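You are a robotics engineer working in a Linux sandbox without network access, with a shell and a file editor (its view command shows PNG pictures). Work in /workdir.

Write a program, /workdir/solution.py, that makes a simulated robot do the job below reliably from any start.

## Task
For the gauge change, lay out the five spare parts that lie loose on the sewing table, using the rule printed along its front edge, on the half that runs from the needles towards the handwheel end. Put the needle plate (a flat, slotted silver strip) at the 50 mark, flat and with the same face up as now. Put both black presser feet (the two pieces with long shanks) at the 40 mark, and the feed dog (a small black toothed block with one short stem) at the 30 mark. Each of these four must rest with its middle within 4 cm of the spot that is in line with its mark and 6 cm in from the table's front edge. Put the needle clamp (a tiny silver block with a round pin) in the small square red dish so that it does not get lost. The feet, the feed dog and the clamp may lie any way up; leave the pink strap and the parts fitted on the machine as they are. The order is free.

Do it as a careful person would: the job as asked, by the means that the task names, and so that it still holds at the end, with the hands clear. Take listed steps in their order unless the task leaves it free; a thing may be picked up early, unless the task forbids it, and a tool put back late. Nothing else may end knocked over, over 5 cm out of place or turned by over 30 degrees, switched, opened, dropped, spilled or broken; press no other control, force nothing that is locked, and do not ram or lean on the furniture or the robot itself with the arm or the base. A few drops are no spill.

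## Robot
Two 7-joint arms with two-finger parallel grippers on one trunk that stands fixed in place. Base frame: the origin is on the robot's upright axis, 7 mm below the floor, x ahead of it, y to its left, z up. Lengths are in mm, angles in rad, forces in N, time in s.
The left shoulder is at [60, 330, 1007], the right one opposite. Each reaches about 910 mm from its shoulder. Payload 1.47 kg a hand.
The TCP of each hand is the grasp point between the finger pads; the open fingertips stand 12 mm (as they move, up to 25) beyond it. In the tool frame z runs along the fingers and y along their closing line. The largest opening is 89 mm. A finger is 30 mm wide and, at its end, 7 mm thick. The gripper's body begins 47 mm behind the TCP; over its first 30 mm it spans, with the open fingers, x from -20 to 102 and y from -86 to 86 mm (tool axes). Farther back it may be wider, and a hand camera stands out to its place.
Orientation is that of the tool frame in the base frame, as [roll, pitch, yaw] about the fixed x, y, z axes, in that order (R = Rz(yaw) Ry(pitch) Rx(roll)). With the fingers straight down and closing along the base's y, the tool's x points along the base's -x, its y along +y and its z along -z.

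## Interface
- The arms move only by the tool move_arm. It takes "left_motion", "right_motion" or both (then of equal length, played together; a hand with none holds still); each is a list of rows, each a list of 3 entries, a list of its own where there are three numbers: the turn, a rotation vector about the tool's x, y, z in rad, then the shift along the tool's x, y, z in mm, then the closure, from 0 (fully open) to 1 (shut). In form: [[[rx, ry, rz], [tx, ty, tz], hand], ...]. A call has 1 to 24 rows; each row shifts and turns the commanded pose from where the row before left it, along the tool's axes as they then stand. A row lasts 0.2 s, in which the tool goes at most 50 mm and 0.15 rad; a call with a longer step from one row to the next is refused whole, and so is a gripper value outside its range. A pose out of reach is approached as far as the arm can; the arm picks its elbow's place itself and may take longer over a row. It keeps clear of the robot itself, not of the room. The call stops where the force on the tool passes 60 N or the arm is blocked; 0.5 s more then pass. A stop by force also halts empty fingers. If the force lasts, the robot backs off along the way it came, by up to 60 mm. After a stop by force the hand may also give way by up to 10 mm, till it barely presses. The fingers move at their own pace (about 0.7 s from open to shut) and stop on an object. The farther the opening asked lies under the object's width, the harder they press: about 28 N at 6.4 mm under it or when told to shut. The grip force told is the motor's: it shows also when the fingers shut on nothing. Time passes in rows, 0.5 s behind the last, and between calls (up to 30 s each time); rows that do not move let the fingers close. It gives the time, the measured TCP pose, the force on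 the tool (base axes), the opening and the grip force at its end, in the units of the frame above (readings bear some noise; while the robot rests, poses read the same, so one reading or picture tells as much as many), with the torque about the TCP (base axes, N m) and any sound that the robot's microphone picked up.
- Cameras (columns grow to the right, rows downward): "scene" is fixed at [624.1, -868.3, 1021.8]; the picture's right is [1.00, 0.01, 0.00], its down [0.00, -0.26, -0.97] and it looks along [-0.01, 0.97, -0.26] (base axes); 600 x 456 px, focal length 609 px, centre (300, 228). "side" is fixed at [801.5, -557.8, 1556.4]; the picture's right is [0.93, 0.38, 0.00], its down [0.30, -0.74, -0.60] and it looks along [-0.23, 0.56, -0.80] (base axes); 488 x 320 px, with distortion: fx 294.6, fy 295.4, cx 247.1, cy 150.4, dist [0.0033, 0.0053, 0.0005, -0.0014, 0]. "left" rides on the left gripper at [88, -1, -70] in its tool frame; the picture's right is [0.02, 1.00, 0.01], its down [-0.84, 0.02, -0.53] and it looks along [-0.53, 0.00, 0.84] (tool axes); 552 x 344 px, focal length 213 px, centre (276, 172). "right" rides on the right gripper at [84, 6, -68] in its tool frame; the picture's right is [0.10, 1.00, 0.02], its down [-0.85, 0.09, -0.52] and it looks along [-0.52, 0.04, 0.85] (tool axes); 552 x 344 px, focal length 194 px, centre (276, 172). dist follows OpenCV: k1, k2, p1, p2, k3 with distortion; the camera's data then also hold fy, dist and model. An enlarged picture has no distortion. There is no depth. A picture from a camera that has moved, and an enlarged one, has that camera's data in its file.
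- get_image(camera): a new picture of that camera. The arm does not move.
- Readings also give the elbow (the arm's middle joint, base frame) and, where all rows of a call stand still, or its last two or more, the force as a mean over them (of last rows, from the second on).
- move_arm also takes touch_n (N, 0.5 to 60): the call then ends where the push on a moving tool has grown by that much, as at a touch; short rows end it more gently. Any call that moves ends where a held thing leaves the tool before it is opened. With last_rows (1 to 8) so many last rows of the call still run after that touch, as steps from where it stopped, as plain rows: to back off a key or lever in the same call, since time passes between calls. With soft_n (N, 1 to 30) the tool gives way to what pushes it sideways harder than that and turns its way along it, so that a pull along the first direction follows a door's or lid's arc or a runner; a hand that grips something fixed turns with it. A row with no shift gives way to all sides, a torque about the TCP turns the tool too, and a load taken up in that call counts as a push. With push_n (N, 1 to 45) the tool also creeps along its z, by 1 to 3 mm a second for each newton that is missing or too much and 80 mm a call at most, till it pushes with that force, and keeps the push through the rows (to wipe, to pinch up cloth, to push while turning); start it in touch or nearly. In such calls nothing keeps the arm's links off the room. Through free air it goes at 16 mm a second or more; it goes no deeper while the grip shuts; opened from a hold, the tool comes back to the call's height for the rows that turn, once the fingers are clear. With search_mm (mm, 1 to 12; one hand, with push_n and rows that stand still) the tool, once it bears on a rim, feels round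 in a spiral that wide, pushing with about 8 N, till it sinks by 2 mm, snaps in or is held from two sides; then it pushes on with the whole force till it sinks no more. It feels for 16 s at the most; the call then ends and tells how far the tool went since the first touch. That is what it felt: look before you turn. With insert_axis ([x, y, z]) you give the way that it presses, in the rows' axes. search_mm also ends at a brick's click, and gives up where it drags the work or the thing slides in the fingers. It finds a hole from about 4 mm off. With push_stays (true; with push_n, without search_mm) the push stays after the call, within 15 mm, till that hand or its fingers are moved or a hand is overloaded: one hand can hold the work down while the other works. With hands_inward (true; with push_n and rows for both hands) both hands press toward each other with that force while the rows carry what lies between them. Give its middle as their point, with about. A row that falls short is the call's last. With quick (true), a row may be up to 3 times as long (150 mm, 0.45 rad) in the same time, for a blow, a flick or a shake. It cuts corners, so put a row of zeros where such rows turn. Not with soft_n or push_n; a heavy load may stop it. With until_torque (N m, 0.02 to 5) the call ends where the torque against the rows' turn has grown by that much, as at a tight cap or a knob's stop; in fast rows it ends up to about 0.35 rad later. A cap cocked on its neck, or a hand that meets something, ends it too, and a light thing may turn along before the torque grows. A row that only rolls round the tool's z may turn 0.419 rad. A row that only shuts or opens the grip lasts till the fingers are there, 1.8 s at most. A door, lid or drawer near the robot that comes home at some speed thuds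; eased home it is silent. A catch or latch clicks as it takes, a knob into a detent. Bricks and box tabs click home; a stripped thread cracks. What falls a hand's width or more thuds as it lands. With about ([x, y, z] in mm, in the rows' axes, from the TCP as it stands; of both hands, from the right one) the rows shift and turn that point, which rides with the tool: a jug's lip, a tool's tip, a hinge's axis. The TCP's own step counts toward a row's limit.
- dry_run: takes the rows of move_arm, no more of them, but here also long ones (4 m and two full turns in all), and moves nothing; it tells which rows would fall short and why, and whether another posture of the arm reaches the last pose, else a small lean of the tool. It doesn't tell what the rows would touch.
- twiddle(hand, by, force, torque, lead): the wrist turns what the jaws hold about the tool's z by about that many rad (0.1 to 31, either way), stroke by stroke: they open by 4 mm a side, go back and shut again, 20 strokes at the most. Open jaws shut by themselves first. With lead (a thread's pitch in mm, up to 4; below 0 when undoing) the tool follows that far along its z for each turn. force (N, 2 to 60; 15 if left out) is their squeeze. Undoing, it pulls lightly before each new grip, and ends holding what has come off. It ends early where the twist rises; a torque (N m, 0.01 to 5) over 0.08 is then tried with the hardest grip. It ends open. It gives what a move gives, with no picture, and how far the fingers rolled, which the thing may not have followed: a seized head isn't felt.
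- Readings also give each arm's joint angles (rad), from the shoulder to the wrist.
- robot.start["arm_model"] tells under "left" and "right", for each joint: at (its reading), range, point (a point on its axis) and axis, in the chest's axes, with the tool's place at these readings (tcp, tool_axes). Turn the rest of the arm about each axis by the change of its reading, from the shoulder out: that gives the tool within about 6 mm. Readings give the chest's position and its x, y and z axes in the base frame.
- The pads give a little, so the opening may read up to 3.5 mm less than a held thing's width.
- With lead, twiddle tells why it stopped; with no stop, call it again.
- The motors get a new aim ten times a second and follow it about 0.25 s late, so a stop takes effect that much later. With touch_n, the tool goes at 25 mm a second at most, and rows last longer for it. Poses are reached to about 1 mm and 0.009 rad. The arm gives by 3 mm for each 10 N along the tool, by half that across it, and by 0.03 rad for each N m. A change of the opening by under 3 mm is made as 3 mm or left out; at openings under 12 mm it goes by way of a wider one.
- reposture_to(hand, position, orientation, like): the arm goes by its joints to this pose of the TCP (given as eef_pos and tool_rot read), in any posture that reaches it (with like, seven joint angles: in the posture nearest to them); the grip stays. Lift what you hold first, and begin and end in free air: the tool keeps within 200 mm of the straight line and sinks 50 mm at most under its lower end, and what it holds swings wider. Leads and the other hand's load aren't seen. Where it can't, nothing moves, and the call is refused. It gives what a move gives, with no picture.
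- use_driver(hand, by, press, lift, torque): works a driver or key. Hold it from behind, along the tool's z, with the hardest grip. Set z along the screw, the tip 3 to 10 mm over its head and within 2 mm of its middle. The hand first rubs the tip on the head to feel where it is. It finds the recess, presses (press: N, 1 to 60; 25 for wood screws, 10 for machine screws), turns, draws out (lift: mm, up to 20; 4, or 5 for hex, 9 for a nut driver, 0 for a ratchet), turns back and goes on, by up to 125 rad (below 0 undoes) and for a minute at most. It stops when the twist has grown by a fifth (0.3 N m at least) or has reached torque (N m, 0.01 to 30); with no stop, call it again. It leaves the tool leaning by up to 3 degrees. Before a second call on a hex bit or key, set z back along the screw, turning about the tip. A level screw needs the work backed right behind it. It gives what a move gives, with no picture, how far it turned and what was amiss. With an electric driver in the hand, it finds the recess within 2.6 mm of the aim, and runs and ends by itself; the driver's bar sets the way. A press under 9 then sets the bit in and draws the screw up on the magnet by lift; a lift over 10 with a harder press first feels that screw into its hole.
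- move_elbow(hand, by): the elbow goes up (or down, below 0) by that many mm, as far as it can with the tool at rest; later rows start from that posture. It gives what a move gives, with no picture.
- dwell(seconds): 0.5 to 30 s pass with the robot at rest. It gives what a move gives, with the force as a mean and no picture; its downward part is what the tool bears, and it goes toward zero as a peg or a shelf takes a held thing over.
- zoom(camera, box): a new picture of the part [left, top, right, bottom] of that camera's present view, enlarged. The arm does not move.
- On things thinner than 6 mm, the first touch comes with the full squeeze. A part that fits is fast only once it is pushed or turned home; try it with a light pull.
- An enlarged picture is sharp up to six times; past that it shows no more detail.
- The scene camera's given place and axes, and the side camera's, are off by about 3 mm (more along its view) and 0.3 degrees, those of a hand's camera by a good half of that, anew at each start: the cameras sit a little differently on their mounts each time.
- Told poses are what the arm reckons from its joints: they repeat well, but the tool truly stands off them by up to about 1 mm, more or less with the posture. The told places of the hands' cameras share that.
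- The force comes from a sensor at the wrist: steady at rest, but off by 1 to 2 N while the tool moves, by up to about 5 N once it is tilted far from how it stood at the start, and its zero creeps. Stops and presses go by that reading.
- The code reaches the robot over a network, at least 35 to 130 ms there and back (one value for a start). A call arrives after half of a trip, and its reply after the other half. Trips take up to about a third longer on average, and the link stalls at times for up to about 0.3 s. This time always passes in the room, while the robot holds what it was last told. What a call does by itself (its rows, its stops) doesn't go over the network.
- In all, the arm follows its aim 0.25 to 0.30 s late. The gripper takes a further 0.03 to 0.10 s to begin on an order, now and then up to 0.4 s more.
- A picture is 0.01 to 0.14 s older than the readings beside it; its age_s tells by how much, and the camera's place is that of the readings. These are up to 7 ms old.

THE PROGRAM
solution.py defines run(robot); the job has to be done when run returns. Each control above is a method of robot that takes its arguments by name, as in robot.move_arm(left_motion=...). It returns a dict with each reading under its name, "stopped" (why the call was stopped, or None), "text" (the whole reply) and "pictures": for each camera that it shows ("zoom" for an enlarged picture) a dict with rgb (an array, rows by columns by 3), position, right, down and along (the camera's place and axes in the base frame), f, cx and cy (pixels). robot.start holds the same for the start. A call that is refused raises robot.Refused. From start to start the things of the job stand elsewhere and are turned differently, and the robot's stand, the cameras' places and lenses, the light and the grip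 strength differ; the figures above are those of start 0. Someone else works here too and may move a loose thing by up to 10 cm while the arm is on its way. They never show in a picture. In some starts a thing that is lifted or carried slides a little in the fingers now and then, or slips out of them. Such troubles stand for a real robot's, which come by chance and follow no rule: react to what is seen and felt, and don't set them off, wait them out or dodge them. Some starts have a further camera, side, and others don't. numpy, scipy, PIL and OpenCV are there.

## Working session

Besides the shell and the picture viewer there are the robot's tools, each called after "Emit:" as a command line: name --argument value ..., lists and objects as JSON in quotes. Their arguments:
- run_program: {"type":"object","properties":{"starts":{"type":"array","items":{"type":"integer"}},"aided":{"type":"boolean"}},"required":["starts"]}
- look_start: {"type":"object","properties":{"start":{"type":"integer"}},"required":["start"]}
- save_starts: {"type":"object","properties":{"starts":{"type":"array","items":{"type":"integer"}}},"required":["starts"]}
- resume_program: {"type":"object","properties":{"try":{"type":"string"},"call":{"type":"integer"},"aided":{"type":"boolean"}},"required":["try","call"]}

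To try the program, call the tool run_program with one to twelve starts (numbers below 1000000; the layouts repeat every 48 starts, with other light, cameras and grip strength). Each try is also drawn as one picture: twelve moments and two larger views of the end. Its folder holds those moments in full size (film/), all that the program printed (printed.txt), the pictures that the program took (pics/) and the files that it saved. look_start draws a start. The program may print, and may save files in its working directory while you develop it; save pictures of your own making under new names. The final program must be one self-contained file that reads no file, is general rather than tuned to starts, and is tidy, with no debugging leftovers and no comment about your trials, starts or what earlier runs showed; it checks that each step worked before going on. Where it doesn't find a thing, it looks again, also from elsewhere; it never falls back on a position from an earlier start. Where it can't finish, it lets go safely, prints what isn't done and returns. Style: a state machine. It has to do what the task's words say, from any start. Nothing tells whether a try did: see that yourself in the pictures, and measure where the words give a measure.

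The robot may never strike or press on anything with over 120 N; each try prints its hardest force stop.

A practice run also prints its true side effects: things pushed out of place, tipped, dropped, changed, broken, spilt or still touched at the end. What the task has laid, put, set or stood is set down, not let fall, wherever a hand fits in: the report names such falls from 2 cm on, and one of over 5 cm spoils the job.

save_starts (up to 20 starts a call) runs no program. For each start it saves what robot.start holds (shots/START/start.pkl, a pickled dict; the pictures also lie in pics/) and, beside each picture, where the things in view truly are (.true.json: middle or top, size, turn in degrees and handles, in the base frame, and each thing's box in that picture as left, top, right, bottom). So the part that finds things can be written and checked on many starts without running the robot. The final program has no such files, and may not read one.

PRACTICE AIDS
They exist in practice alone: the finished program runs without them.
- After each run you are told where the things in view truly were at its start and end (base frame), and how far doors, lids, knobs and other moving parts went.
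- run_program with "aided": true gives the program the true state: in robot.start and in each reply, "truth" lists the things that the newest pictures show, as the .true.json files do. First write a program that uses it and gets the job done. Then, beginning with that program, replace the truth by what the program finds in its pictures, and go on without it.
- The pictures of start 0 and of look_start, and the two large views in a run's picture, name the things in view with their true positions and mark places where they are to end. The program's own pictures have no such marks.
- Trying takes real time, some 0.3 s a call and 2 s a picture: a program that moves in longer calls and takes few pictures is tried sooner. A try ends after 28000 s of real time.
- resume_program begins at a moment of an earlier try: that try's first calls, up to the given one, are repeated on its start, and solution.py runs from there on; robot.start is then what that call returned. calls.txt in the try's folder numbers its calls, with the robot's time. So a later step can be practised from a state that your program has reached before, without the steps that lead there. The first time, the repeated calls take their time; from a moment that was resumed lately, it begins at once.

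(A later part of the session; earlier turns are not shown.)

```bash
cd /workdir && wc -l src/*.py dev/*.py && cat src/10_base.py src/20_motion.py
```

```text
  103 src/10_base.py
  179 src/20_motion.py
  266 src/30_vision.py
  159 src/40_plan.py
  394 src/50_job.py
   39 dev/collect.py
   23 dev/head.py
   13 dev/lib.py
   15 dev/mont.py
    6 dev/orth.py
   28 dev/t_match.py
   11 dev/t_rough.py
   19 dev/tab.py
   41 dev/wrap.py
 1296 total
import itertools

import cv2
import numpy as np
from scipy import ndimage, spatial
from scipy.spatial.transform import Rotation

UP = np.array([0.0, 0.0, 1.0])
HANDS = ("left", "right")
EDGE_V = -58.0


class Table:
    """Table frame in mm: u along the rule from its zero, v inward from the line of the spots, h up."""

    def __init__(self, origin, yaw, scale):
        self.origin, self.yaw, self.scale = np.array(origin, float), yaw, scale
        c, s = np.cos(yaw), np.sin(yaw)
        self.axes = np.array([[s, -c, 0.0], [c, s, 0.0], UP])

    def to_base(self, uvh):
        return self.origin + np.asarray(uvh, float) @ self.axes

    def from_base(self, xyz):
        return (np.asarray(xyz, float) - self.origin) @ self.axes.T


def project(picture, points):
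    """Pixel columns and rows of base-frame points; points behind the camera land far outside."""
    rays = np.asarray(points, float) - picture["position"]
    depth = np.maximum(rays @ picture["along"], 1e-3)
    return np.stack([picture["cx"] + picture["f"] * (rays @ picture["right"]) / depth,
                     picture["cy"] + picture["f"] * (rays @ picture["down"]) / depth], -1)


def sample(picture, image, points):
    """The image's values at a grid of base-frame points, and which of them are in view."""
    pixels = np.clip(project(picture, points) - 0.5, -1e4, 1e4).astype(np.float32)
    rows, columns = image.shape[:2]
    inside = ((pixels >= 0) & (pixels <= [columns - 1, rows - 1])).all(-1)
    return cv2.remap(image, pixels, None, cv2.INTER_LINEAR, borderMode=cv2.BORDER_REPLICATE), inside


def white_of(rgb):
    """The colour of the bright grey surfaces among the pixels."""
    level = rgb.min(-1)
    low, high = np.percentile(level, [70, 95], method="nearest")
    return np.maximum(np.median(rgb[(level >= low) & (level <= high)], axis=0), 1.0).astype(np.float32)


def warm_masks(colour):
    """Masks of the pink and of the red pixels of a balanced picture."""
    r, g, b = np.moveaxis(cv2.GaussianBlur(colour, (0, 0), 0.8), -1, 0)
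    warm = (r - g > 0.38 * r) & (r > 0.2)
    bluish = b - g > 0.17 * (r - g)
    return warm & bluish, warm & ~bluish


def level_grid(xs, ys, z):
    x, y = np.meshgrid(xs, ys)
    return np.stack([x, y, np.full_like(x, z)], -1)


def rough_table(pictures):
    """A first table frame from the pink strap, which runs under the needles, and the front edge."""
    colours = [p["rgb"] / white_of(p["rgb"]) for p in pictures]
    pinks = [warm_masks(c)[0].astype(np.float32) for c in colours]

    def shared_pink(z):
        grid = level_grid(np.arange(150.0, 1200, 6), np.arange(-900.0, 900, 6), z)
        views = [sample(p, m, grid) for p, m in zip(pictures, pinks)]
        votes = np.sort([mask * inside for mask, inside in views], axis=0)
        return grid, votes[:-1].sum(0)

    z = max(np.arange(600.0, 920, 4), key=lambda height: shared_pink(height)[1].sum())
    grid, votes = shared_pink(z)
    strap = grid[votes > 0.5]
    if len(strap) < 40:
        return None

    grid = level_grid(np.arange(100.0, 1200, 3), np.arange(-900.0, 900, 3), z)
    near = np.linalg.norm(grid - np.median(strap, axis=0), axis=-1) < 600
    points, slopes = [], []
    for picture, colour in zip(pictures, colours):
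        grey, inside = sample(picture, colour.min(-1), grid)
        dy, dx = np.gradient(cv2.GaussianBlur(grey, (0, 0), 1.0))
        steep = inside & near & (np.hypot(dx, dy) > 0.03)
        points.append(grid[steep][:, :2])
        slopes.append(np.stack([dx[steep], dy[steep]], -1))
    points, slopes = np.concatenate(points), np.concatenate(slopes)
    best = (0.0, 0.0, 0.0)
    for yaw in np.radians(np.arange(-70, 70, 0.4)):
        inward = np.array([np.cos(yaw), np.sin(yaw)])
        rise, bins = np.histogram(points @ inward, np.arange(200, 1100, 2.0), weights=slopes @ inward)
        rise = ndimage.gaussian_filter1d(rise, 1.5)
        best = max(best, (rise.max(), yaw, bins[rise.argmax()] + 1.0))
    strength, yaw, distance = best
    table = Table([0, 0, z], yaw, 1.0)
    strap = table.from_base(strap)
    strap = strap[(strap[:, 1] > distance + 10) & (strap[:, 1] < distance + 200)]
    if strength < 5 or len(strap) < 25:
        return None
    return Table(table.to_base([np.median(strap[:, 0]) + 22, distance - EDGE_V, -5]), yaw, (z - 5) / 760)
from collections import namedtuple

Pose = namedtuple("Pose", "tcp lean yaw")
FINGERS_DOWN = np.diag([-1.0, 1.0, -1.0])
MAX_GAP = 88.8
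TCP_TO_WRIST, WRIST_OFFSET, ARM_LENGTH = 247.0, 76.0, 649.0
MAX_SPIN = np.radians(170)
MACHINE = np.array([
    [[-42, 78, 95], [35, 200, 240]],      # head with tension knobs
    [[35, 94, 112], [100, 200, 240]],     # key box
    [[-55, 120, 0], [50, 235, 240]],      # needles, fitted feet and lifter
    [[50, 112, 115], [270, 200, 270]],    # arm
    [[262, 76, 15], [455, 220, 240]],     # pillar, dial, reverse lever and handwheel
    [[505, 120, 0], [680, 300, 110]],     # motor control
], float)


def attitude(lean, yaw):
    """Tool axes for fingers that lean by a level vector (rad) out of the vertical, turned by yaw."""
    turn = Rotation.from_rotvec([lean[1], -lean[0], 0.0]) * Rotation.from_rotvec(yaw * UP)
    return turn.as_matrix() @ FINGERS_DOWN


def wrap(angle):
    return (angle + np.pi) % (2 * np.pi) - np.pi


def heading(angle):
    return np.array([np.cos(angle), np.sin(angle)])


def tip_depth(gap):
    """How far the fingertips stand beyond the TCP; they swing on 55 mm links."""
    return np.sqrt(55.0 ** 2 - (gap / 2 - 8.9) ** 2) - 29.7


def hand_boxes(gap):
    """The hand as boxes (low and high corner) in the tool frame; the camera sees the first five."""
    half, tip = gap / 2, tip_depth(gap)
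    return np.array([
        [[-16, half, -45], [16, half + 15, tip]],
        [[-16, -half - 15, -45], [16, -half, tip]],
        [[-18, 0, -85], [18, half + 43, tip - 48]],
        [[-18, -half - 43, -85], [18, 0, tip - 48]],
        [[-36, -48, -140], [36, 48, -50]],
        [[-58, -18, -115], [-30, 18, -72]],
        [[62, -24, -102], [110, 24, -52]],
        [[-52, -52, -300], [52, 52, -130]],
    ], float)


def box_points(boxes, count):
    steps = np.linspace(0, 1, count)
    lattice = np.stack(np.meshgrid(steps, steps, steps), -1).reshape(-1, 3)
    return boxes[:, :1] + lattice * (boxes[:, 1:] - boxes[:, :1])


def clearance(table, pose, gap):
    """Distance between the hand and the sewing machine."""
    points = box_points(hand_boxes(gap), 4).reshape(-1, 3) @ attitude(pose.lean, pose.yaw).T
    points = table.from_base(pose.tcp + points)[:, None]
    boxes = MACHINE * table.scale
    outside = np.maximum(np.maximum(boxes[:, 0] - points, points - boxes[:, 1]), 0)
    return np.linalg.norm(outside, axis=-1).min()


def between(start, end, step):
    """Poses from after the start up to the end, each one row from the last."""
    turn = abs(end.yaw - start.yaw) + np.linalg.norm(end.lean - start.lean)
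    count = int(max(np.linalg.norm(end.tcp - start.tcp) / step, turn / 0.14)) + 1
    return [Pose(*(a + (b - a) * i / count for a, b in zip(start, end))) for i in range(1, count + 1)]


def shifted(pose, shift):
    return pose._replace(tcp=pose.tcp + shift)


class Hand:
    """One arm with its gripper and camera."""

    def __init__(self, robot, name):
        self.robot, self.name, self.reply = robot, name, robot.start
        self.opening = MAX_GAP
        model = robot.start["arm_model"][name]
        self.shoulder = np.add(robot.start["chest position"], model["point"][0])
        picture = robot.start["pictures"][name]
        self.lens = {key: picture[key] for key in ("f", "cx", "cy")}
        self.size = np.array(picture["rgb"].shape[1::-1])
        self.mount = {key: picture[key] @ self.axes for key in ("right", "down", "along")}
        self.eye = (picture["position"] - self.tcp) @ self.axes
        self.eye_error = np.zeros(3)

    def read(self, key):
        return np.array(self.reply[f"{self.name}_{key}"], float)

    @property
    def tcp(self):
        return self.read("eef_pos")

    @property
    def axes(self):
        return Rotation.from_euler("xyz", self.read("tool_rot")).as_matrix()

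    @property
    def gap(self):
        return float(self.read("finger_gap"))

    @property
    def holds(self):
        return self.gap > self.opening + 1.5 and self.read("finger_force") > 5

    @property
    def pose(self):
        """The measured pose; its yaw counts whole turns the way the last joint stands."""
        along = self.axes[:, 2]
        lean = along[:2] / np.sinc(np.arccos(np.clip(-along[2], -1, 1)) / np.pi)
        level = attitude(lean, 0.0).T @ self.axes
        yaw = -np.arctan2(level[1, 0], level[0, 0])
        spin = self.read("joint angles")[6] * (1 if self.name == "left" else -1)
        expected = self.bearing(self.tcp - TCP_TO_WRIST * along) + np.pi + spin
        return Pose(self.tcp, lean, expected + wrap(yaw - expected))

    def bearing(self, point):
        return np.arctan2(point[1] - self.shoulder[1], point[0] - self.shoulder[0])

    def reachable(self, tcp, lean, yaw, slack=False):
        """The pose with its yaw inside the last joint's range, or None if the arm can't take it."""
        along = attitude(lean, yaw)[:, 2]
        wrist = tcp - TCP_TO_WRIST * along
        arm = wrist - self.shoulder
        stretch = np.hypot(arm @ along, np.linalg.norm(np.cross(arm, along)) - WRIST_OFFSET)
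        middle = self.bearing(wrist) + np.pi
        spin = wrap(yaw - middle)
        if 200 < stretch < ARM_LENGTH - (6 if slack else 14) and abs(spin) < MAX_SPIN + 0.05 * slack:
            return Pose(tcp, np.asarray(lean, float), middle + spin)
        return None

    def send(self, rows, **options):
        closure = float(np.clip(1 - self.opening / MAX_GAP, 0, 1))
        rows = [[turn.tolist(), shift.tolist(), closure] for turn, shift in rows]
        for first in range(0, len(rows), 24):
            self.reply = self.robot.move_arm(**{f"{self.name}_motion": rows[first:first + 24]}, **options)
            if self.reply["stopped"]:
                return False
        return True

    def move(self, waypoints, step=40.0, **options):
        """Goes through the poses in straight lines; False if the arm was stopped on the way."""
        poses = [self.pose]
        for waypoint in waypoints:
            poses += between(poses[-1], waypoint, step)
        poses += poses[-1:] * 2
        axes = [attitude(pose.lean, pose.yaw) for pose in poses]
        return self.send([(Rotation.from_matrix(a.T @ b).as_rotvec(), a.T @ (q.tcp - p.tcp))
                          for p, q, a, b in zip(poses, poses[1:], axes, axes[1:])], **options)

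    def set_opening(self, opening):
        self.opening = float(np.clip(opening, 0, MAX_GAP))
        return self.send([(np.zeros(3), np.zeros(3))] * 2)

    def camera(self):
        """The hand camera's data as the hand now stands."""
        return dict(self.lens, position=self.tcp + self.axes @ self.eye,
                    **{key: self.axes @ axis for key, axis in self.mount.items()})

    def photograph(self, points):
        """An enlarged picture of the part of the view that holds the base-frame points."""
        pixels = project(self.camera(), points)
        low, high = np.clip(pixels.min(0), 0, self.size), np.clip(pixels.max(0), 0, self.size)
        half = self.size * max(((high - low) / self.size).max(), 1 / 6) / 2
        centre = np.clip((low + high) / 2, half, self.size - half)
        box = np.rint(np.concatenate([centre - half, centre + half])).astype(int).tolist()
        picture = dict(self.robot.zoom(camera=self.name, box=box)["pictures"]["zoom"])
        picture["position"] = picture["position"] + self.axes @ self.eye_error
        picture["hidden"] = np.zeros(picture["rgb"].shape[:2], np.uint8)
        for part in box_points(hand_boxes(self.gap)[:5], 2):
            corners = np.clip(project(picture, self.tcp + part @ self.axes.T), -2e4, 2e4)
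            cv2.fillConvexPoly(picture["hidden"], cv2.convexHull(corners.astype(np.int32)), 1)
        return picture
```

```bash
cd /workdir && cat src/30_vision.py src/40_plan.py
```

```text
from scipy import optimize

PIXEL = 0.5
VIEW_HEIGHT = 4.0
TAGS, TAG_V = range(100, 700, 100), -21.0
BED = np.array([[-112.0, 55.0], [410.0, 235.0]])
BED_HEIGHT, STRAP_HEIGHT, DISH_FLOOR, DISH_RIM = 4.0, 5.0, 4.0, 13.0
PLATE, OUTER, INNER, DOG, CLAMP, DISH = ("needle plate", "outer presser foot", "inner presser foot",
                                         "feed dog", "needle clamp", "red dish")
HEIGHTS = {PLATE: 3.0, OUTER: 30.0, INNER: 23.0, DOG: 12.0, CLAMP: 7.0, DISH: DISH_RIM}
Thing = namedtuple("Thing", "middle angle points score")


def turned(points, angle):
    c, s = np.cos(angle), np.sin(angle)
    return np.asarray(points, float) @ np.array([[c, s], [-s, c]])


def rectangle(x0, x1, y0, y1):
    return np.array([[x0, y0], [x1, y0], [x1, y1], [x0, y1]], float)


PLATE_SHAPE = [rectangle(-32.5, 32.5, -10.5, 10.5), rectangle(-17, 17, 1.2, 5.7), rectangle(-17, 17, -5.7, -1.2)]
CLAMP_SHAPE = [np.array([(-11.3, -8.2), (-2.6, -8.2), (-2.6, -1.9), (11.3, -1.9),
                         (11.3, 1.9), (-2.6, 1.9), (-2.6, 8.2), (-11.3, 8.2)])]
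OUTLINES = {PLATE: (PLATE_SHAPE, 3.0, 0.01, np.radians(np.arange(0, 180, 3))),
            CLAMP: (CLAMP_SHAPE, 4.5, 0.02, np.radians(np.arange(0, 360, 6)))}


def along_sides(polygons):
    """Points about a millimetre apart on the polygons' sides, and whether their side runs along x."""
    points, lengthwise = [], []
    for polygon in polygons:
        for start, side in zip(polygon, np.roll(polygon, -1, axis=0) - polygon):
            count = int(np.linalg.norm(side)) + 1
            points += [start + side * (i + 0.5) / count for i in range(count)]
            lengthwise += [abs(side[0]) > abs(side[1])] * count
    return np.array(points), np.array(lengthwise)


def disc(diameter):
    size = int(diameter / PIXEL) | 1
    return cv2.getStructuringElement(cv2.MORPH_ELLIPSE, (size, size))


def morph(mask, operation, diameter):
    return cv2.morphologyEx(mask.astype(np.uint8), operation, disc(diameter)) > 0


def blobs(mask, least_area):
    count, labels, stats, _ = cv2.connectedComponentsWithStats(mask.astype(np.uint8))
    return [labels == i for i in range(1, count) if stats[i, cv2.CC_STAT_AREA] * PIXEL ** 2 >= least_area]


class TopView:
    """A picture redrawn as a map of the table: columns along u, rows along v."""

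    def __init__(self, table, picture, centre, half):
        self.table, self.picture, self.scale = table, picture, table.scale
        self.eye = table.from_base(picture["position"])
        self.corner = np.subtract(centre, half)
        grid = level_grid(*(low + np.arange(0, 2 * h, PIXEL) for low, h in zip(self.corner, half)), VIEW_HEIGHT)
        self.uv = grid[..., :2]
        fineness = PIXEL * picture["f"] / np.linalg.norm(self.eye - [*centre, 0])
        rgb = cv2.GaussianBlur(picture["rgb"].astype(np.float32), (0, 0), 0.4 * fineness)
        colour, inside = sample(picture, rgb, table.to_base(grid))
        self.seen = inside & (sample(picture, picture["hidden"], table.to_base(grid))[0] == 0)
        self.colour = colour / white_of(colour[self.seen] if self.seen.any() else colour)
        self.grey = self.colour.mean(-1)
        u, v = np.moveaxis(self.uv / self.scale, -1, 0)
        machine = (v > 105) & (u > -60) | (v > 74) & (u > 255) & (u < 470)
        self.top = (v > EDGE_V + 4) & ~machine
        self.bed = ((self.uv > BED[0] * self.scale) & (self.uv < BED[1] * self.scale)).all(-1)
        self.pink, self.red = warm_masks(self.colour)

    def at_height(self, uv, height):
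        """Where points of the map really are if they lie at that height."""
        return self.eye[:2] + (uv - self.eye[:2]) * (self.eye[2] - height) / (self.eye[2] - VIEW_HEIGHT)

    def lookup(self, image, uv):
        return ndimage.map_coordinates(image, ((uv - self.corner) / PIXEL).T[::-1], order=1, output=float)

    def shows(self, uv):
        return bool((self.lookup(self.seen, uv) > 0.5).all())

    def whole(self, blob):
        grown = morph(blob, cv2.MORPH_DILATE, 3)
        return self.seen[grown].all() and grown[1:-1, 1:-1].sum() == grown.sum()

    def covered(self, things, margin):
        mask = np.zeros(self.seen.shape, np.uint8)
        for thing in things:
            cv2.fillConvexPoly(mask, cv2.convexHull(((thing.points - self.corner) / PIXEL).astype(np.int32)), 1)
        return morph(mask, cv2.MORPH_DILATE, 2 * margin)


def find_tags(view):
    """The rule's number tags in view, as {nominal distance from the needles: place on the map}."""
    fine, half = 8, np.array([16, 23])
    canvas = np.ones((2 * half[::-1] + 1) * fine, np.float32)
    ink = [[(0, -23), (6, -19), (6, -11.3), (-6, -11.3), (-6, -19)], rectangle(-1, 1, -30.5, -23.5),
           rectangle(-5.3, -4.7, -30.5, -23.5), rectangle(4.7, 5.3, -30.5, -23.5)]
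    digits = rectangle(-4, 4, -18.5, -13)
    for shape, shade in [(shape, 0.0) for shape in ink] + [(digits, 0.4)]:
        pixels = (np.subtract(shape, (0, TAG_V)) * view.scale / PIXEL + half + 0.5) * fine
        cv2.fillConvexPoly(canvas, pixels.astype(np.int32), shade)
    template = cv2.resize(canvas, None, fx=1 / fine, fy=1 / fine, interpolation=cv2.INTER_AREA)
    likeness = cv2.matchTemplate(cv2.GaussianBlur(view.grey, (0, 0), 1.3), cv2.GaussianBlur(template, (0, 0), 1.5),
                                 cv2.TM_CCOEFF_NORMED)
    likeness = np.pad(likeness, half[::-1, None]) * morph(view.seen, cv2.MORPH_ERODE, 22)
    tags = {}
    for mark in TAGS:
        near = likeness * (np.abs(view.uv - np.multiply((mark, TAG_V), view.scale)) < (35, 20)).all(-1)
        if near.max() > 0.75:
            weight = np.maximum(near - 0.9 * near.max(), 0)
            tags[mark] = np.tensordot(weight, view.uv, 2) / weight.sum()
    return tags


def find_strap(view):
    """Mask of the strap: its pink band with the dark cloth on both sides."""
    pink = morph(view.pink & (np.abs(view.uv[..., 0] + 20) < 70), cv2.MORPH_OPEN, 4)
    beside = cv2.dilate(pink.astype(np.uint8), np.ones((9, int(64 * view.scale / PIXEL)), np.uint8)) > 0
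    cloth = morph(morph(pink | beside & (view.grey < 0.4), cv2.MORPH_CLOSE, 3), cv2.MORPH_OPEN, 6)
    return ndimage.binary_propagation(pink, mask=cloth)


def find_black(view, strap):
    """Mask of black things; whatever runs on along the table, like the bed's joint, is left out."""
    bare = cv2.morphologyEx(cv2.blur(view.grey, (9, 1)), cv2.MORPH_CLOSE, np.ones((1, int(90 / PIXEL) | 1), np.uint8))
    black = (view.grey < 0.5 * np.minimum(bare, 1.05)) & view.top & view.seen
    black &= ~morph(strap | morph(view.red, cv2.MORPH_OPEN, 3), cv2.MORPH_DILATE, 4)
    return black


def find_black_parts(view, black):
    """The feet and the feed dog, told apart by their length."""
    found = {}
    for blob in blobs(morph(black, cv2.MORPH_CLOSE, 4), 150):
        body = morph(blob, cv2.MORPH_OPEN, 3)
        if not view.whole(blob) or (view.grey[body] < 0.33).sum() * PIXEL ** 2 < 50:
            continue
        solid = view.at_height(view.uv[body], 10)
        axis = np.linalg.eigh(np.cov(solid.T))[1][:, 1]
        reach = (solid - solid.mean(0)) @ axis
        if (reach ** 3).sum() < 0:
            axis, reach = -axis, -reach
        length = np.ptp(reach) / view.scale
        name = INNER if length < 41 else DOG if length < 50 else OUTER
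        area = (body & black).sum() * (PIXEL / view.scale) ** 2
        middle = solid.mean(0) + axis * (reach.max() + reach.min()) / 2
        log('black',name,middle,length,area,(view.grey[body] < 0.33).sum() * PIXEL ** 2)
        if length < 110 and (name not in found or area > found[name].score):
            found[name] = Thing(middle, np.arctan2(axis[1], axis[0]), view.at_height(view.uv[blob][::3], 10), area)
    return found


def match_outline(view, name, allowed, ignored, angles=None):
    """The best fit of a flat shape to the edges in view, whichever side of them is the brighter.

    The lengthwise and the crosswise sides must both find support, so a lone line scores nothing.
    """
    shape, height, contrast, every_angle = OUTLINES[name]
    dy, dx = np.gradient(np.log(cv2.GaussianBlur(view.grey, (0, 0), 0.7) + 0.15))
    slope = (dx + 1j * dy) * morph(view.seen & ~ignored, cv2.MORPH_ERODE, 3)
    edges = ndimage.gaussian_filter(slope ** 2, 0.8) / (ndimage.gaussian_filter(abs(slope) ** 2, 0.8) + contrast ** 2)
    edges = [edges.real.astype(np.float32), edges.imag.astype(np.float32)]
    size = view.scale * (view.eye[2] - VIEW_HEIGHT) / (view.eye[2] - height)
    points, lengthwise = along_sides([polygon * size for polygon in shape])
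    groups = [(points[lengthwise], -1.0), (points[~lengthwise], 1.0)]
    radius = int(np.linalg.norm(points, axis=1).max() / PIXEL) + 2

    def misfit(pose):
        supports = [sign * heading(2 * pose[2]) @ [view.lookup(edge, pose[:2] + turned(group, pose[2])).mean()
                                                   for edge in edges] for group, sign in groups]
        return -np.sqrt(np.maximum(supports, 0).prod())

    guesses = []
    for angle in every_angle if angles is None else angles:
        aligned = cv2.addWeighted(edges[0], np.cos(2 * angle), edges[1], np.sin(2 * angle), 0)
        score = allowed
        for group, sign in groups:
            columns, rows = (np.rint(turned(group, angle) / PIXEL).astype(int) + radius).T
            kernel = np.zeros((2 * radius + 1,) * 2, np.float32)
            np.add.at(kernel, (rows, columns), sign / len(group))
            score = score * np.maximum(cv2.filter2D(aligned, -1, kernel, borderType=cv2.BORDER_CONSTANT), 0)
        guesses.append((score.max(), *view.uv.reshape(-1, 2)[score.argmax()], angle))
    spread = np.vstack([np.zeros(3), np.diag([0.5, 0.5, 0.03])])
    fits = [optimize.minimize(misfit, guess[1:], method="Nelder-Mead",
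                              options=dict(initial_simplex=guess[1:] + spread, xatol=0.005, fatol=0.001))
            for guess in sorted(guesses)[-4:]]
    best = min(fits, key=lambda fit: fit.fun)
    return Thing(view.at_height(best.x[:2], height), best.x[2],
                 view.at_height(best.x[:2] + turned(points, best.x[2]), height), -best.fun)


def find_things(view):
    """All things of the job that lie wholly in view, and the strap's points."""
    strap = find_strap(view)
    black = find_black(view, strap)
    found = find_black_parts(view, black)
    ignored = ndimage.binary_propagation(morph(black & (view.grey < 0.3), cv2.MORPH_OPEN, 4), mask=black)
    ignored |= view.covered(found.values(), 1)
    plate = match_outline(view, PLATE, view.top, ignored)
    if plate.score > 0.55 and view.shows(plate.points):
        found[PLATE] = plate
    if plate.score > 0.5:
        ignored |= view.covered([plate], 1)
    trust = view.top * np.where(view.bed, 0.8, 1.0)
    clamp = match_outline(view, CLAMP, trust ** 2, ignored)
    log('scores', plate.score, plate.middle, clamp.score, clamp.middle)
    if clamp.score * view.lookup(trust, clamp.middle[None])[0] > 0.43 and view.shows(clamp.points):
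        found[CLAMP] = clamp
    dish = find_dish(view)
    if dish and view.shows(dish.points):
        found[DISH] = dish
        inside = morph(view.covered([dish], 0), cv2.MORPH_ERODE, 8)
        metal = blobs(morph(inside & ~view.red & ~view.pink, cv2.MORPH_CLOSE, 2), 40)
        log('metal', [m.sum() * PIXEL ** 2 for m in metal])
        if metal:
            points = view.uv[max(metal, key=np.sum)]
            found[CLAMP] = Thing(points.mean(0), 0.0, points, 1.0)
    return found, view.uv[strap & view.top]


def find_dish(view, known=None):
    """The red dish, from a fit of an open square box to the outline of the red area."""
    red = morph(view.red & view.seen, cv2.MORPH_OPEN, 3)
    directions = heading(np.arange(24) * np.pi / 12)
    square = rectangle(-1, 1, -1, 1)
    for blob in sorted(blobs(morph(red, cv2.MORPH_CLOSE, 6), 1500), key=np.sum, reverse=True):
        uv = view.uv[blob]
        extent = (uv @ directions).max(0)
        free = view.lookup(view.seen, uv[(uv @ directions).argmax(0)] + 4 * directions.T) > 0.5

        def misfit(x):
            outline = []
            for height, half in ((0, x[3] - 3), (DISH_RIM * view.scale, x[3])):
                spread = (view.eye[2] - VIEW_HEIGHT) / (view.eye[2] - height)
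                corners = view.eye[:2] + (x[:2] + turned(square * (half - 8), x[2]) - view.eye[:2]) * spread
                outline.append((corners @ directions).max(0) + 8 * spread)
            excess = np.max(outline, axis=0) - extent
            size = 3 * (x[3] - known.score) if known else 0.2 * (x[3] - 38)
            return np.append(np.where(free, excess, np.minimum(excess, 0)), size)

        fit = min((optimize.least_squares(misfit, [*uv.mean(0), angle, 38], loss="soft_l1") for angle in (0, 0.5, 1)),
                  key=lambda result: result.cost)
        log('dish',fit.x,fit.cost,free.sum())
        if 28 < fit.x[3] < 52 and fit.cost < 50:
            points = along_sides([fit.x[:2] + turned(square * fit.x[3], fit.x[2])])[0]
            return Thing(fit.x[:2], fit.x[2], points, fit.x[3])
    return None


def still_there(view, name, thing):
    """Whether a slanting view shows the thing where it was last seen from above."""
    if name in OUTLINES:
        near = np.linalg.norm(view.uv - thing.middle, axis=-1) < 4
        fit = match_outline(view, name, near, ~view.seen, thing.angle + np.array([-0.05, 0.0, 0.05]))
        log('still', name, fit.score, fit.middle - thing.middle, np.degrees(fit.angle - thing.angle))
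        return fit.score > (0.45 if name == PLATE else 0.25)
    height = HEIGHTS[name] / 2
    uv = view.eye[:2] + (thing.points - view.eye[:2]) * (view.eye[2] - VIEW_HEIGHT) / (view.eye[2] - height)
    share = view.lookup(view.grey < 0.5, uv).mean()
    log('still', name, share)
    return share > 0.55


MARKS = {PLATE: 500, OUTER: 400, INNER: 400, DOG: 300}
HOVER = 42.0
Obstacle = namedtuple("Obstacle", "sides height")
Grip = namedtuple("Grip", "cost hand pose angle width opening floor")
Plan = namedtuple("Plan", "grip route place floor landed")


def obstacle(points, height):
    return Obstacle(spatial.ConvexHull(points, qhull_options="QJ").equations, height)


def distances(block, points):
    """Level distance of points from an obstacle's outline, negative inside it."""
    return (np.atleast_2d(points)[:, :2] @ block.sides[:, :2].T + block.sides[:, 2]).max(1)


def room(obstacles, points):
    """The least distance of the points from the obstacles that stand higher than they do."""
    return min(distances(block, points[points[:, 2] < block.height - 0.1]).min(initial=99) for block in obstacles)


def low_points(gap):
    """Points on the fingers' ends and under the camera, in the tool frame."""
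    half, tip = gap / 2, tip_depth(gap)
    finger = [(x, half + y, tip - max(abs(x) - 11, 0)) for x in (-15, -11, -5, 0, 5, 11, 15) for y in (0, 7)]
    finger += [(x, half + 12, tip - 7) for x in (-7, 7)] + [(x, half + 14, tip - 20) for x in (-15, 0, 15)]
    camera = [(x, y, -52) for x in (70, 110) for y in (-24, 0, 24)]
    return np.vstack([finger, np.multiply(finger, (1, -1, 1)), camera])


def on_table(table, pose, points):
    return table.from_base(pose.tcp + points @ attitude(pose.lean, pose.yaw).T)


def view_pose(table, hand, spot, height, twist=0.0):
    """A pose with the camera as nearly above the spot as can be, and how far it falls short."""
    target = table.to_base([*spot, 0])
    outward = heading(hand.bearing(target))
    yaw = table.yaw + np.pi + twist
    for short in range(0, 260, 20):
        for back, tilt in itertools.product((table.axes[1], np.append(outward, 0)), (20, 28, 36, 44)):
            eye, lean = target + height * UP - short * back, np.radians(tilt) * outward
            axes = attitude(lean, yaw)
            pose = hand.reachable(eye - axes @ hand.eye, lean, yaw)
            sight = (target - eye) @ axes
            in_view = sight @ hand.mount["down"] > -0.42 * sight @ hand.mount["along"]
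            if pose and in_view and clearance(table, pose, MAX_GAP) > 15:
                return pose, short
    return None, np.inf


def safe_route(table, start, end, gap):
    """Waypoints to the end pose that draw back from the machine as far as is needed."""
    least = min(15, clearance(table, start, gap) - 1, clearance(table, end, gap) - 1)
    for back in (0, 30, 60, 100, 150):
        away = -back * table.axes[1]
        route = [start, shifted(start, away), shifted(end, away), end] if back else [start, end]
        poses = [pose for a, b in zip(route, route[1:]) for pose in between(a, b, 15)]
        if min(clearance(table, pose, gap) for pose in poses) >= least:
            break
    return route[1:]


def pinches(name, thing):
    """Ways to pinch a thing: cost, direction of the closing line, point between the pads, width."""
    if name == PLATE:
        turns = {90: 0.0, 0: 2.0}
    elif name == CLAMP:
        turns = {90: 0.0, 65: 1.5, -65: 1.5, **{turn: abs(turn) / 10 for turn in range(-20, 21, 5)}}
    else:
        turns = {0: 8.0, **{90 + turn: abs(turn) / 6 for turn in range(-24, 25, 6)}}
    for turn, cost in turns.items():
        angle = thing.angle + np.radians(turn)
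        across, along = turned(thing.points, -angle).T
        if name in OUTLINES:
            faces = along[across < across.min() + 0.7], along[across > across.max() - 0.7]
            anchor = (max(face.min() for face in faces) + min(face.max() for face in faces)) / 2
        else:
            anchor = along.mean()
        across = across[abs(along - anchor) < 25]
        yield cost, angle, turned([(across.min() + across.max()) / 2, anchor], angle), np.ptp(across)


def grips(table, hands, name, thing, floor, obstacles, failed):
    """All grips that an arm can take without touching anything else, the best first."""
    found = []
    for cost, angle, point, width in pinches(name, thing):
        cost += sum(1.5 * np.cos(angle - other) ** 20 for other in failed)
        for flip, tilt in itertools.product((0, np.pi), np.radians(np.arange(-32, 33, 4))):
            yaw, side = angle + table.yaw + flip, 1 if tilt >= 0 else -1
            lean = tilt * heading(yaw)
            # A leaning finger meets the table with one rounded corner, which must stay close to a thin part.
            lead = min(11, 0.3 * HEIGHTS[name] / (np.tan(abs(tilt)) + 1e-6))
            corner = table.to_base([*point, floor + 4]) - side * lead * np.append(heading(yaw), 0)
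            tcp = corner - attitude(lean, yaw) @ (11 * side, 0, tip_depth(min(width, MAX_GAP)) - 4)
            for hand in hands:
                pose = hand.reachable(tcp, lean, yaw)
                if not pose or not hand.reachable(tcp + HOVER * UP, lean, yaw) or width > MAX_GAP - 4:
                    continue
                margins = [margin for margin in (2, 3, 4, 6) if width + 2 * margin <= MAX_GAP]
                play, margin = max((min(m, room(obstacles, on_table(table, pose, low_points(width + 2 * m)))), m)
                                   for m in margins)
                opening = width + 2 * margin
                clear = min(clearance(table, shifted(pose, h * UP), opening) for h in (0, HOVER))
                if clear > 4:
                    tight = 0.6 * max(4 - play, 0) + 2 * max(1.5 - play, 0) + 0.15 * max(14 - clear, 0)
                    total = cost + tight + abs(tilt) * (8 if name == PLATE else 4)
                    found.append(Grip(total, hand, pose, angle, width, opening, floor))
    return sorted(found, key=lambda grip: grip.cost)


def carry_route(table, grip, start, place, load, obstacles):
    """Poses that carry the load low over the table and over what is in the way; None if there are none."""
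    body = np.vstack([load, low_points(grip.width)])
    inward = [on_table(table, pose, load)[:, 1].mean() for pose in (start, place)]
    for lane in (np.inf, 20, -5):
        lanes = [shifted(pose, min(lane - v, 0) * table.axes[1]) for pose, v in zip((start, place), inward)]
        corners = [start, place] if lane == np.inf else [start, *lanes, place]
        poses = [start] + [pose for a, b in zip(corners, corners[1:]) for pose in between(a, b, 15)]
        lifts = []
        for pose in poses:
            points = on_table(table, pose, body)
            lifts.append(max([8.0] + [block.height + 4 - points[distances(block, points) < 2, 2].min(initial=99)
                                      for block in obstacles]))
        poses = [shifted(pose, lift * UP) for pose, lift in zip(poses, ndimage.maximum_filter1d(lifts, 5))]
        if all(grip.hand.reachable(*pose, slack=True) and clearance(table, pose, grip.opening) > 4 for pose in poses):
            return poses
    return None


def plan_move(table, grip, thing, draw, spots, floor, obstacles, extra_leans):
    """Carries a grip on to the first of the spots where the hand can set the thing down; or None."""
    load = table.to_base(np.column_stack([thing.points, np.full(len(thing.points), grip.floor)]))
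    axes = attitude(grip.pose.lean, grip.pose.yaw)
    load = (load[spatial.ConvexHull(thing.points).vertices] - grip.pose.tcp) @ axes
    middle = (table.to_base([*thing.middle, grip.floor]) - grip.pose.tcp) @ axes
    body = np.vstack([load, low_points(min(grip.width + RELEASE, MAX_GAP))])
    turns = np.radians(sorted(range(-150, 151, 10), key=abs))
    for extra, spot, turn in itertools.product(extra_leans, spots, turns):
        target, yaw = table.to_base([*spot, floor]), grip.pose.yaw + turn
        lean = turned(grip.pose.lean, turn) + extra * heading(grip.hand.bearing(target))
        place = grip.hand.reachable(target - attitude(lean, yaw) @ middle, lean, yaw)
        if not place or abs(place.yaw - yaw) > 1 or not grip.hand.reachable(place.tcp + HOVER * UP, lean, yaw):
            continue
        points = on_table(table, place, body)
        if room(obstacles, points) < 3 or points[-6:, 2].min() < 10:
            continue
        if min(clearance(table, shifted(place, h * UP), grip.opening) for h in (0, HOVER)) < 8:
            continue
        route = carry_route(table, grip, shifted(grip.pose, draw), place, load, obstacles)
        if route:
            landed = Thing(np.array(spot), thing.angle + turn, spot + turned(thing.points - thing.middle, turn), 0.0)
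            return Plan(grip, route, place, floor, landed)
    return None


RELEASE = 7.0
```

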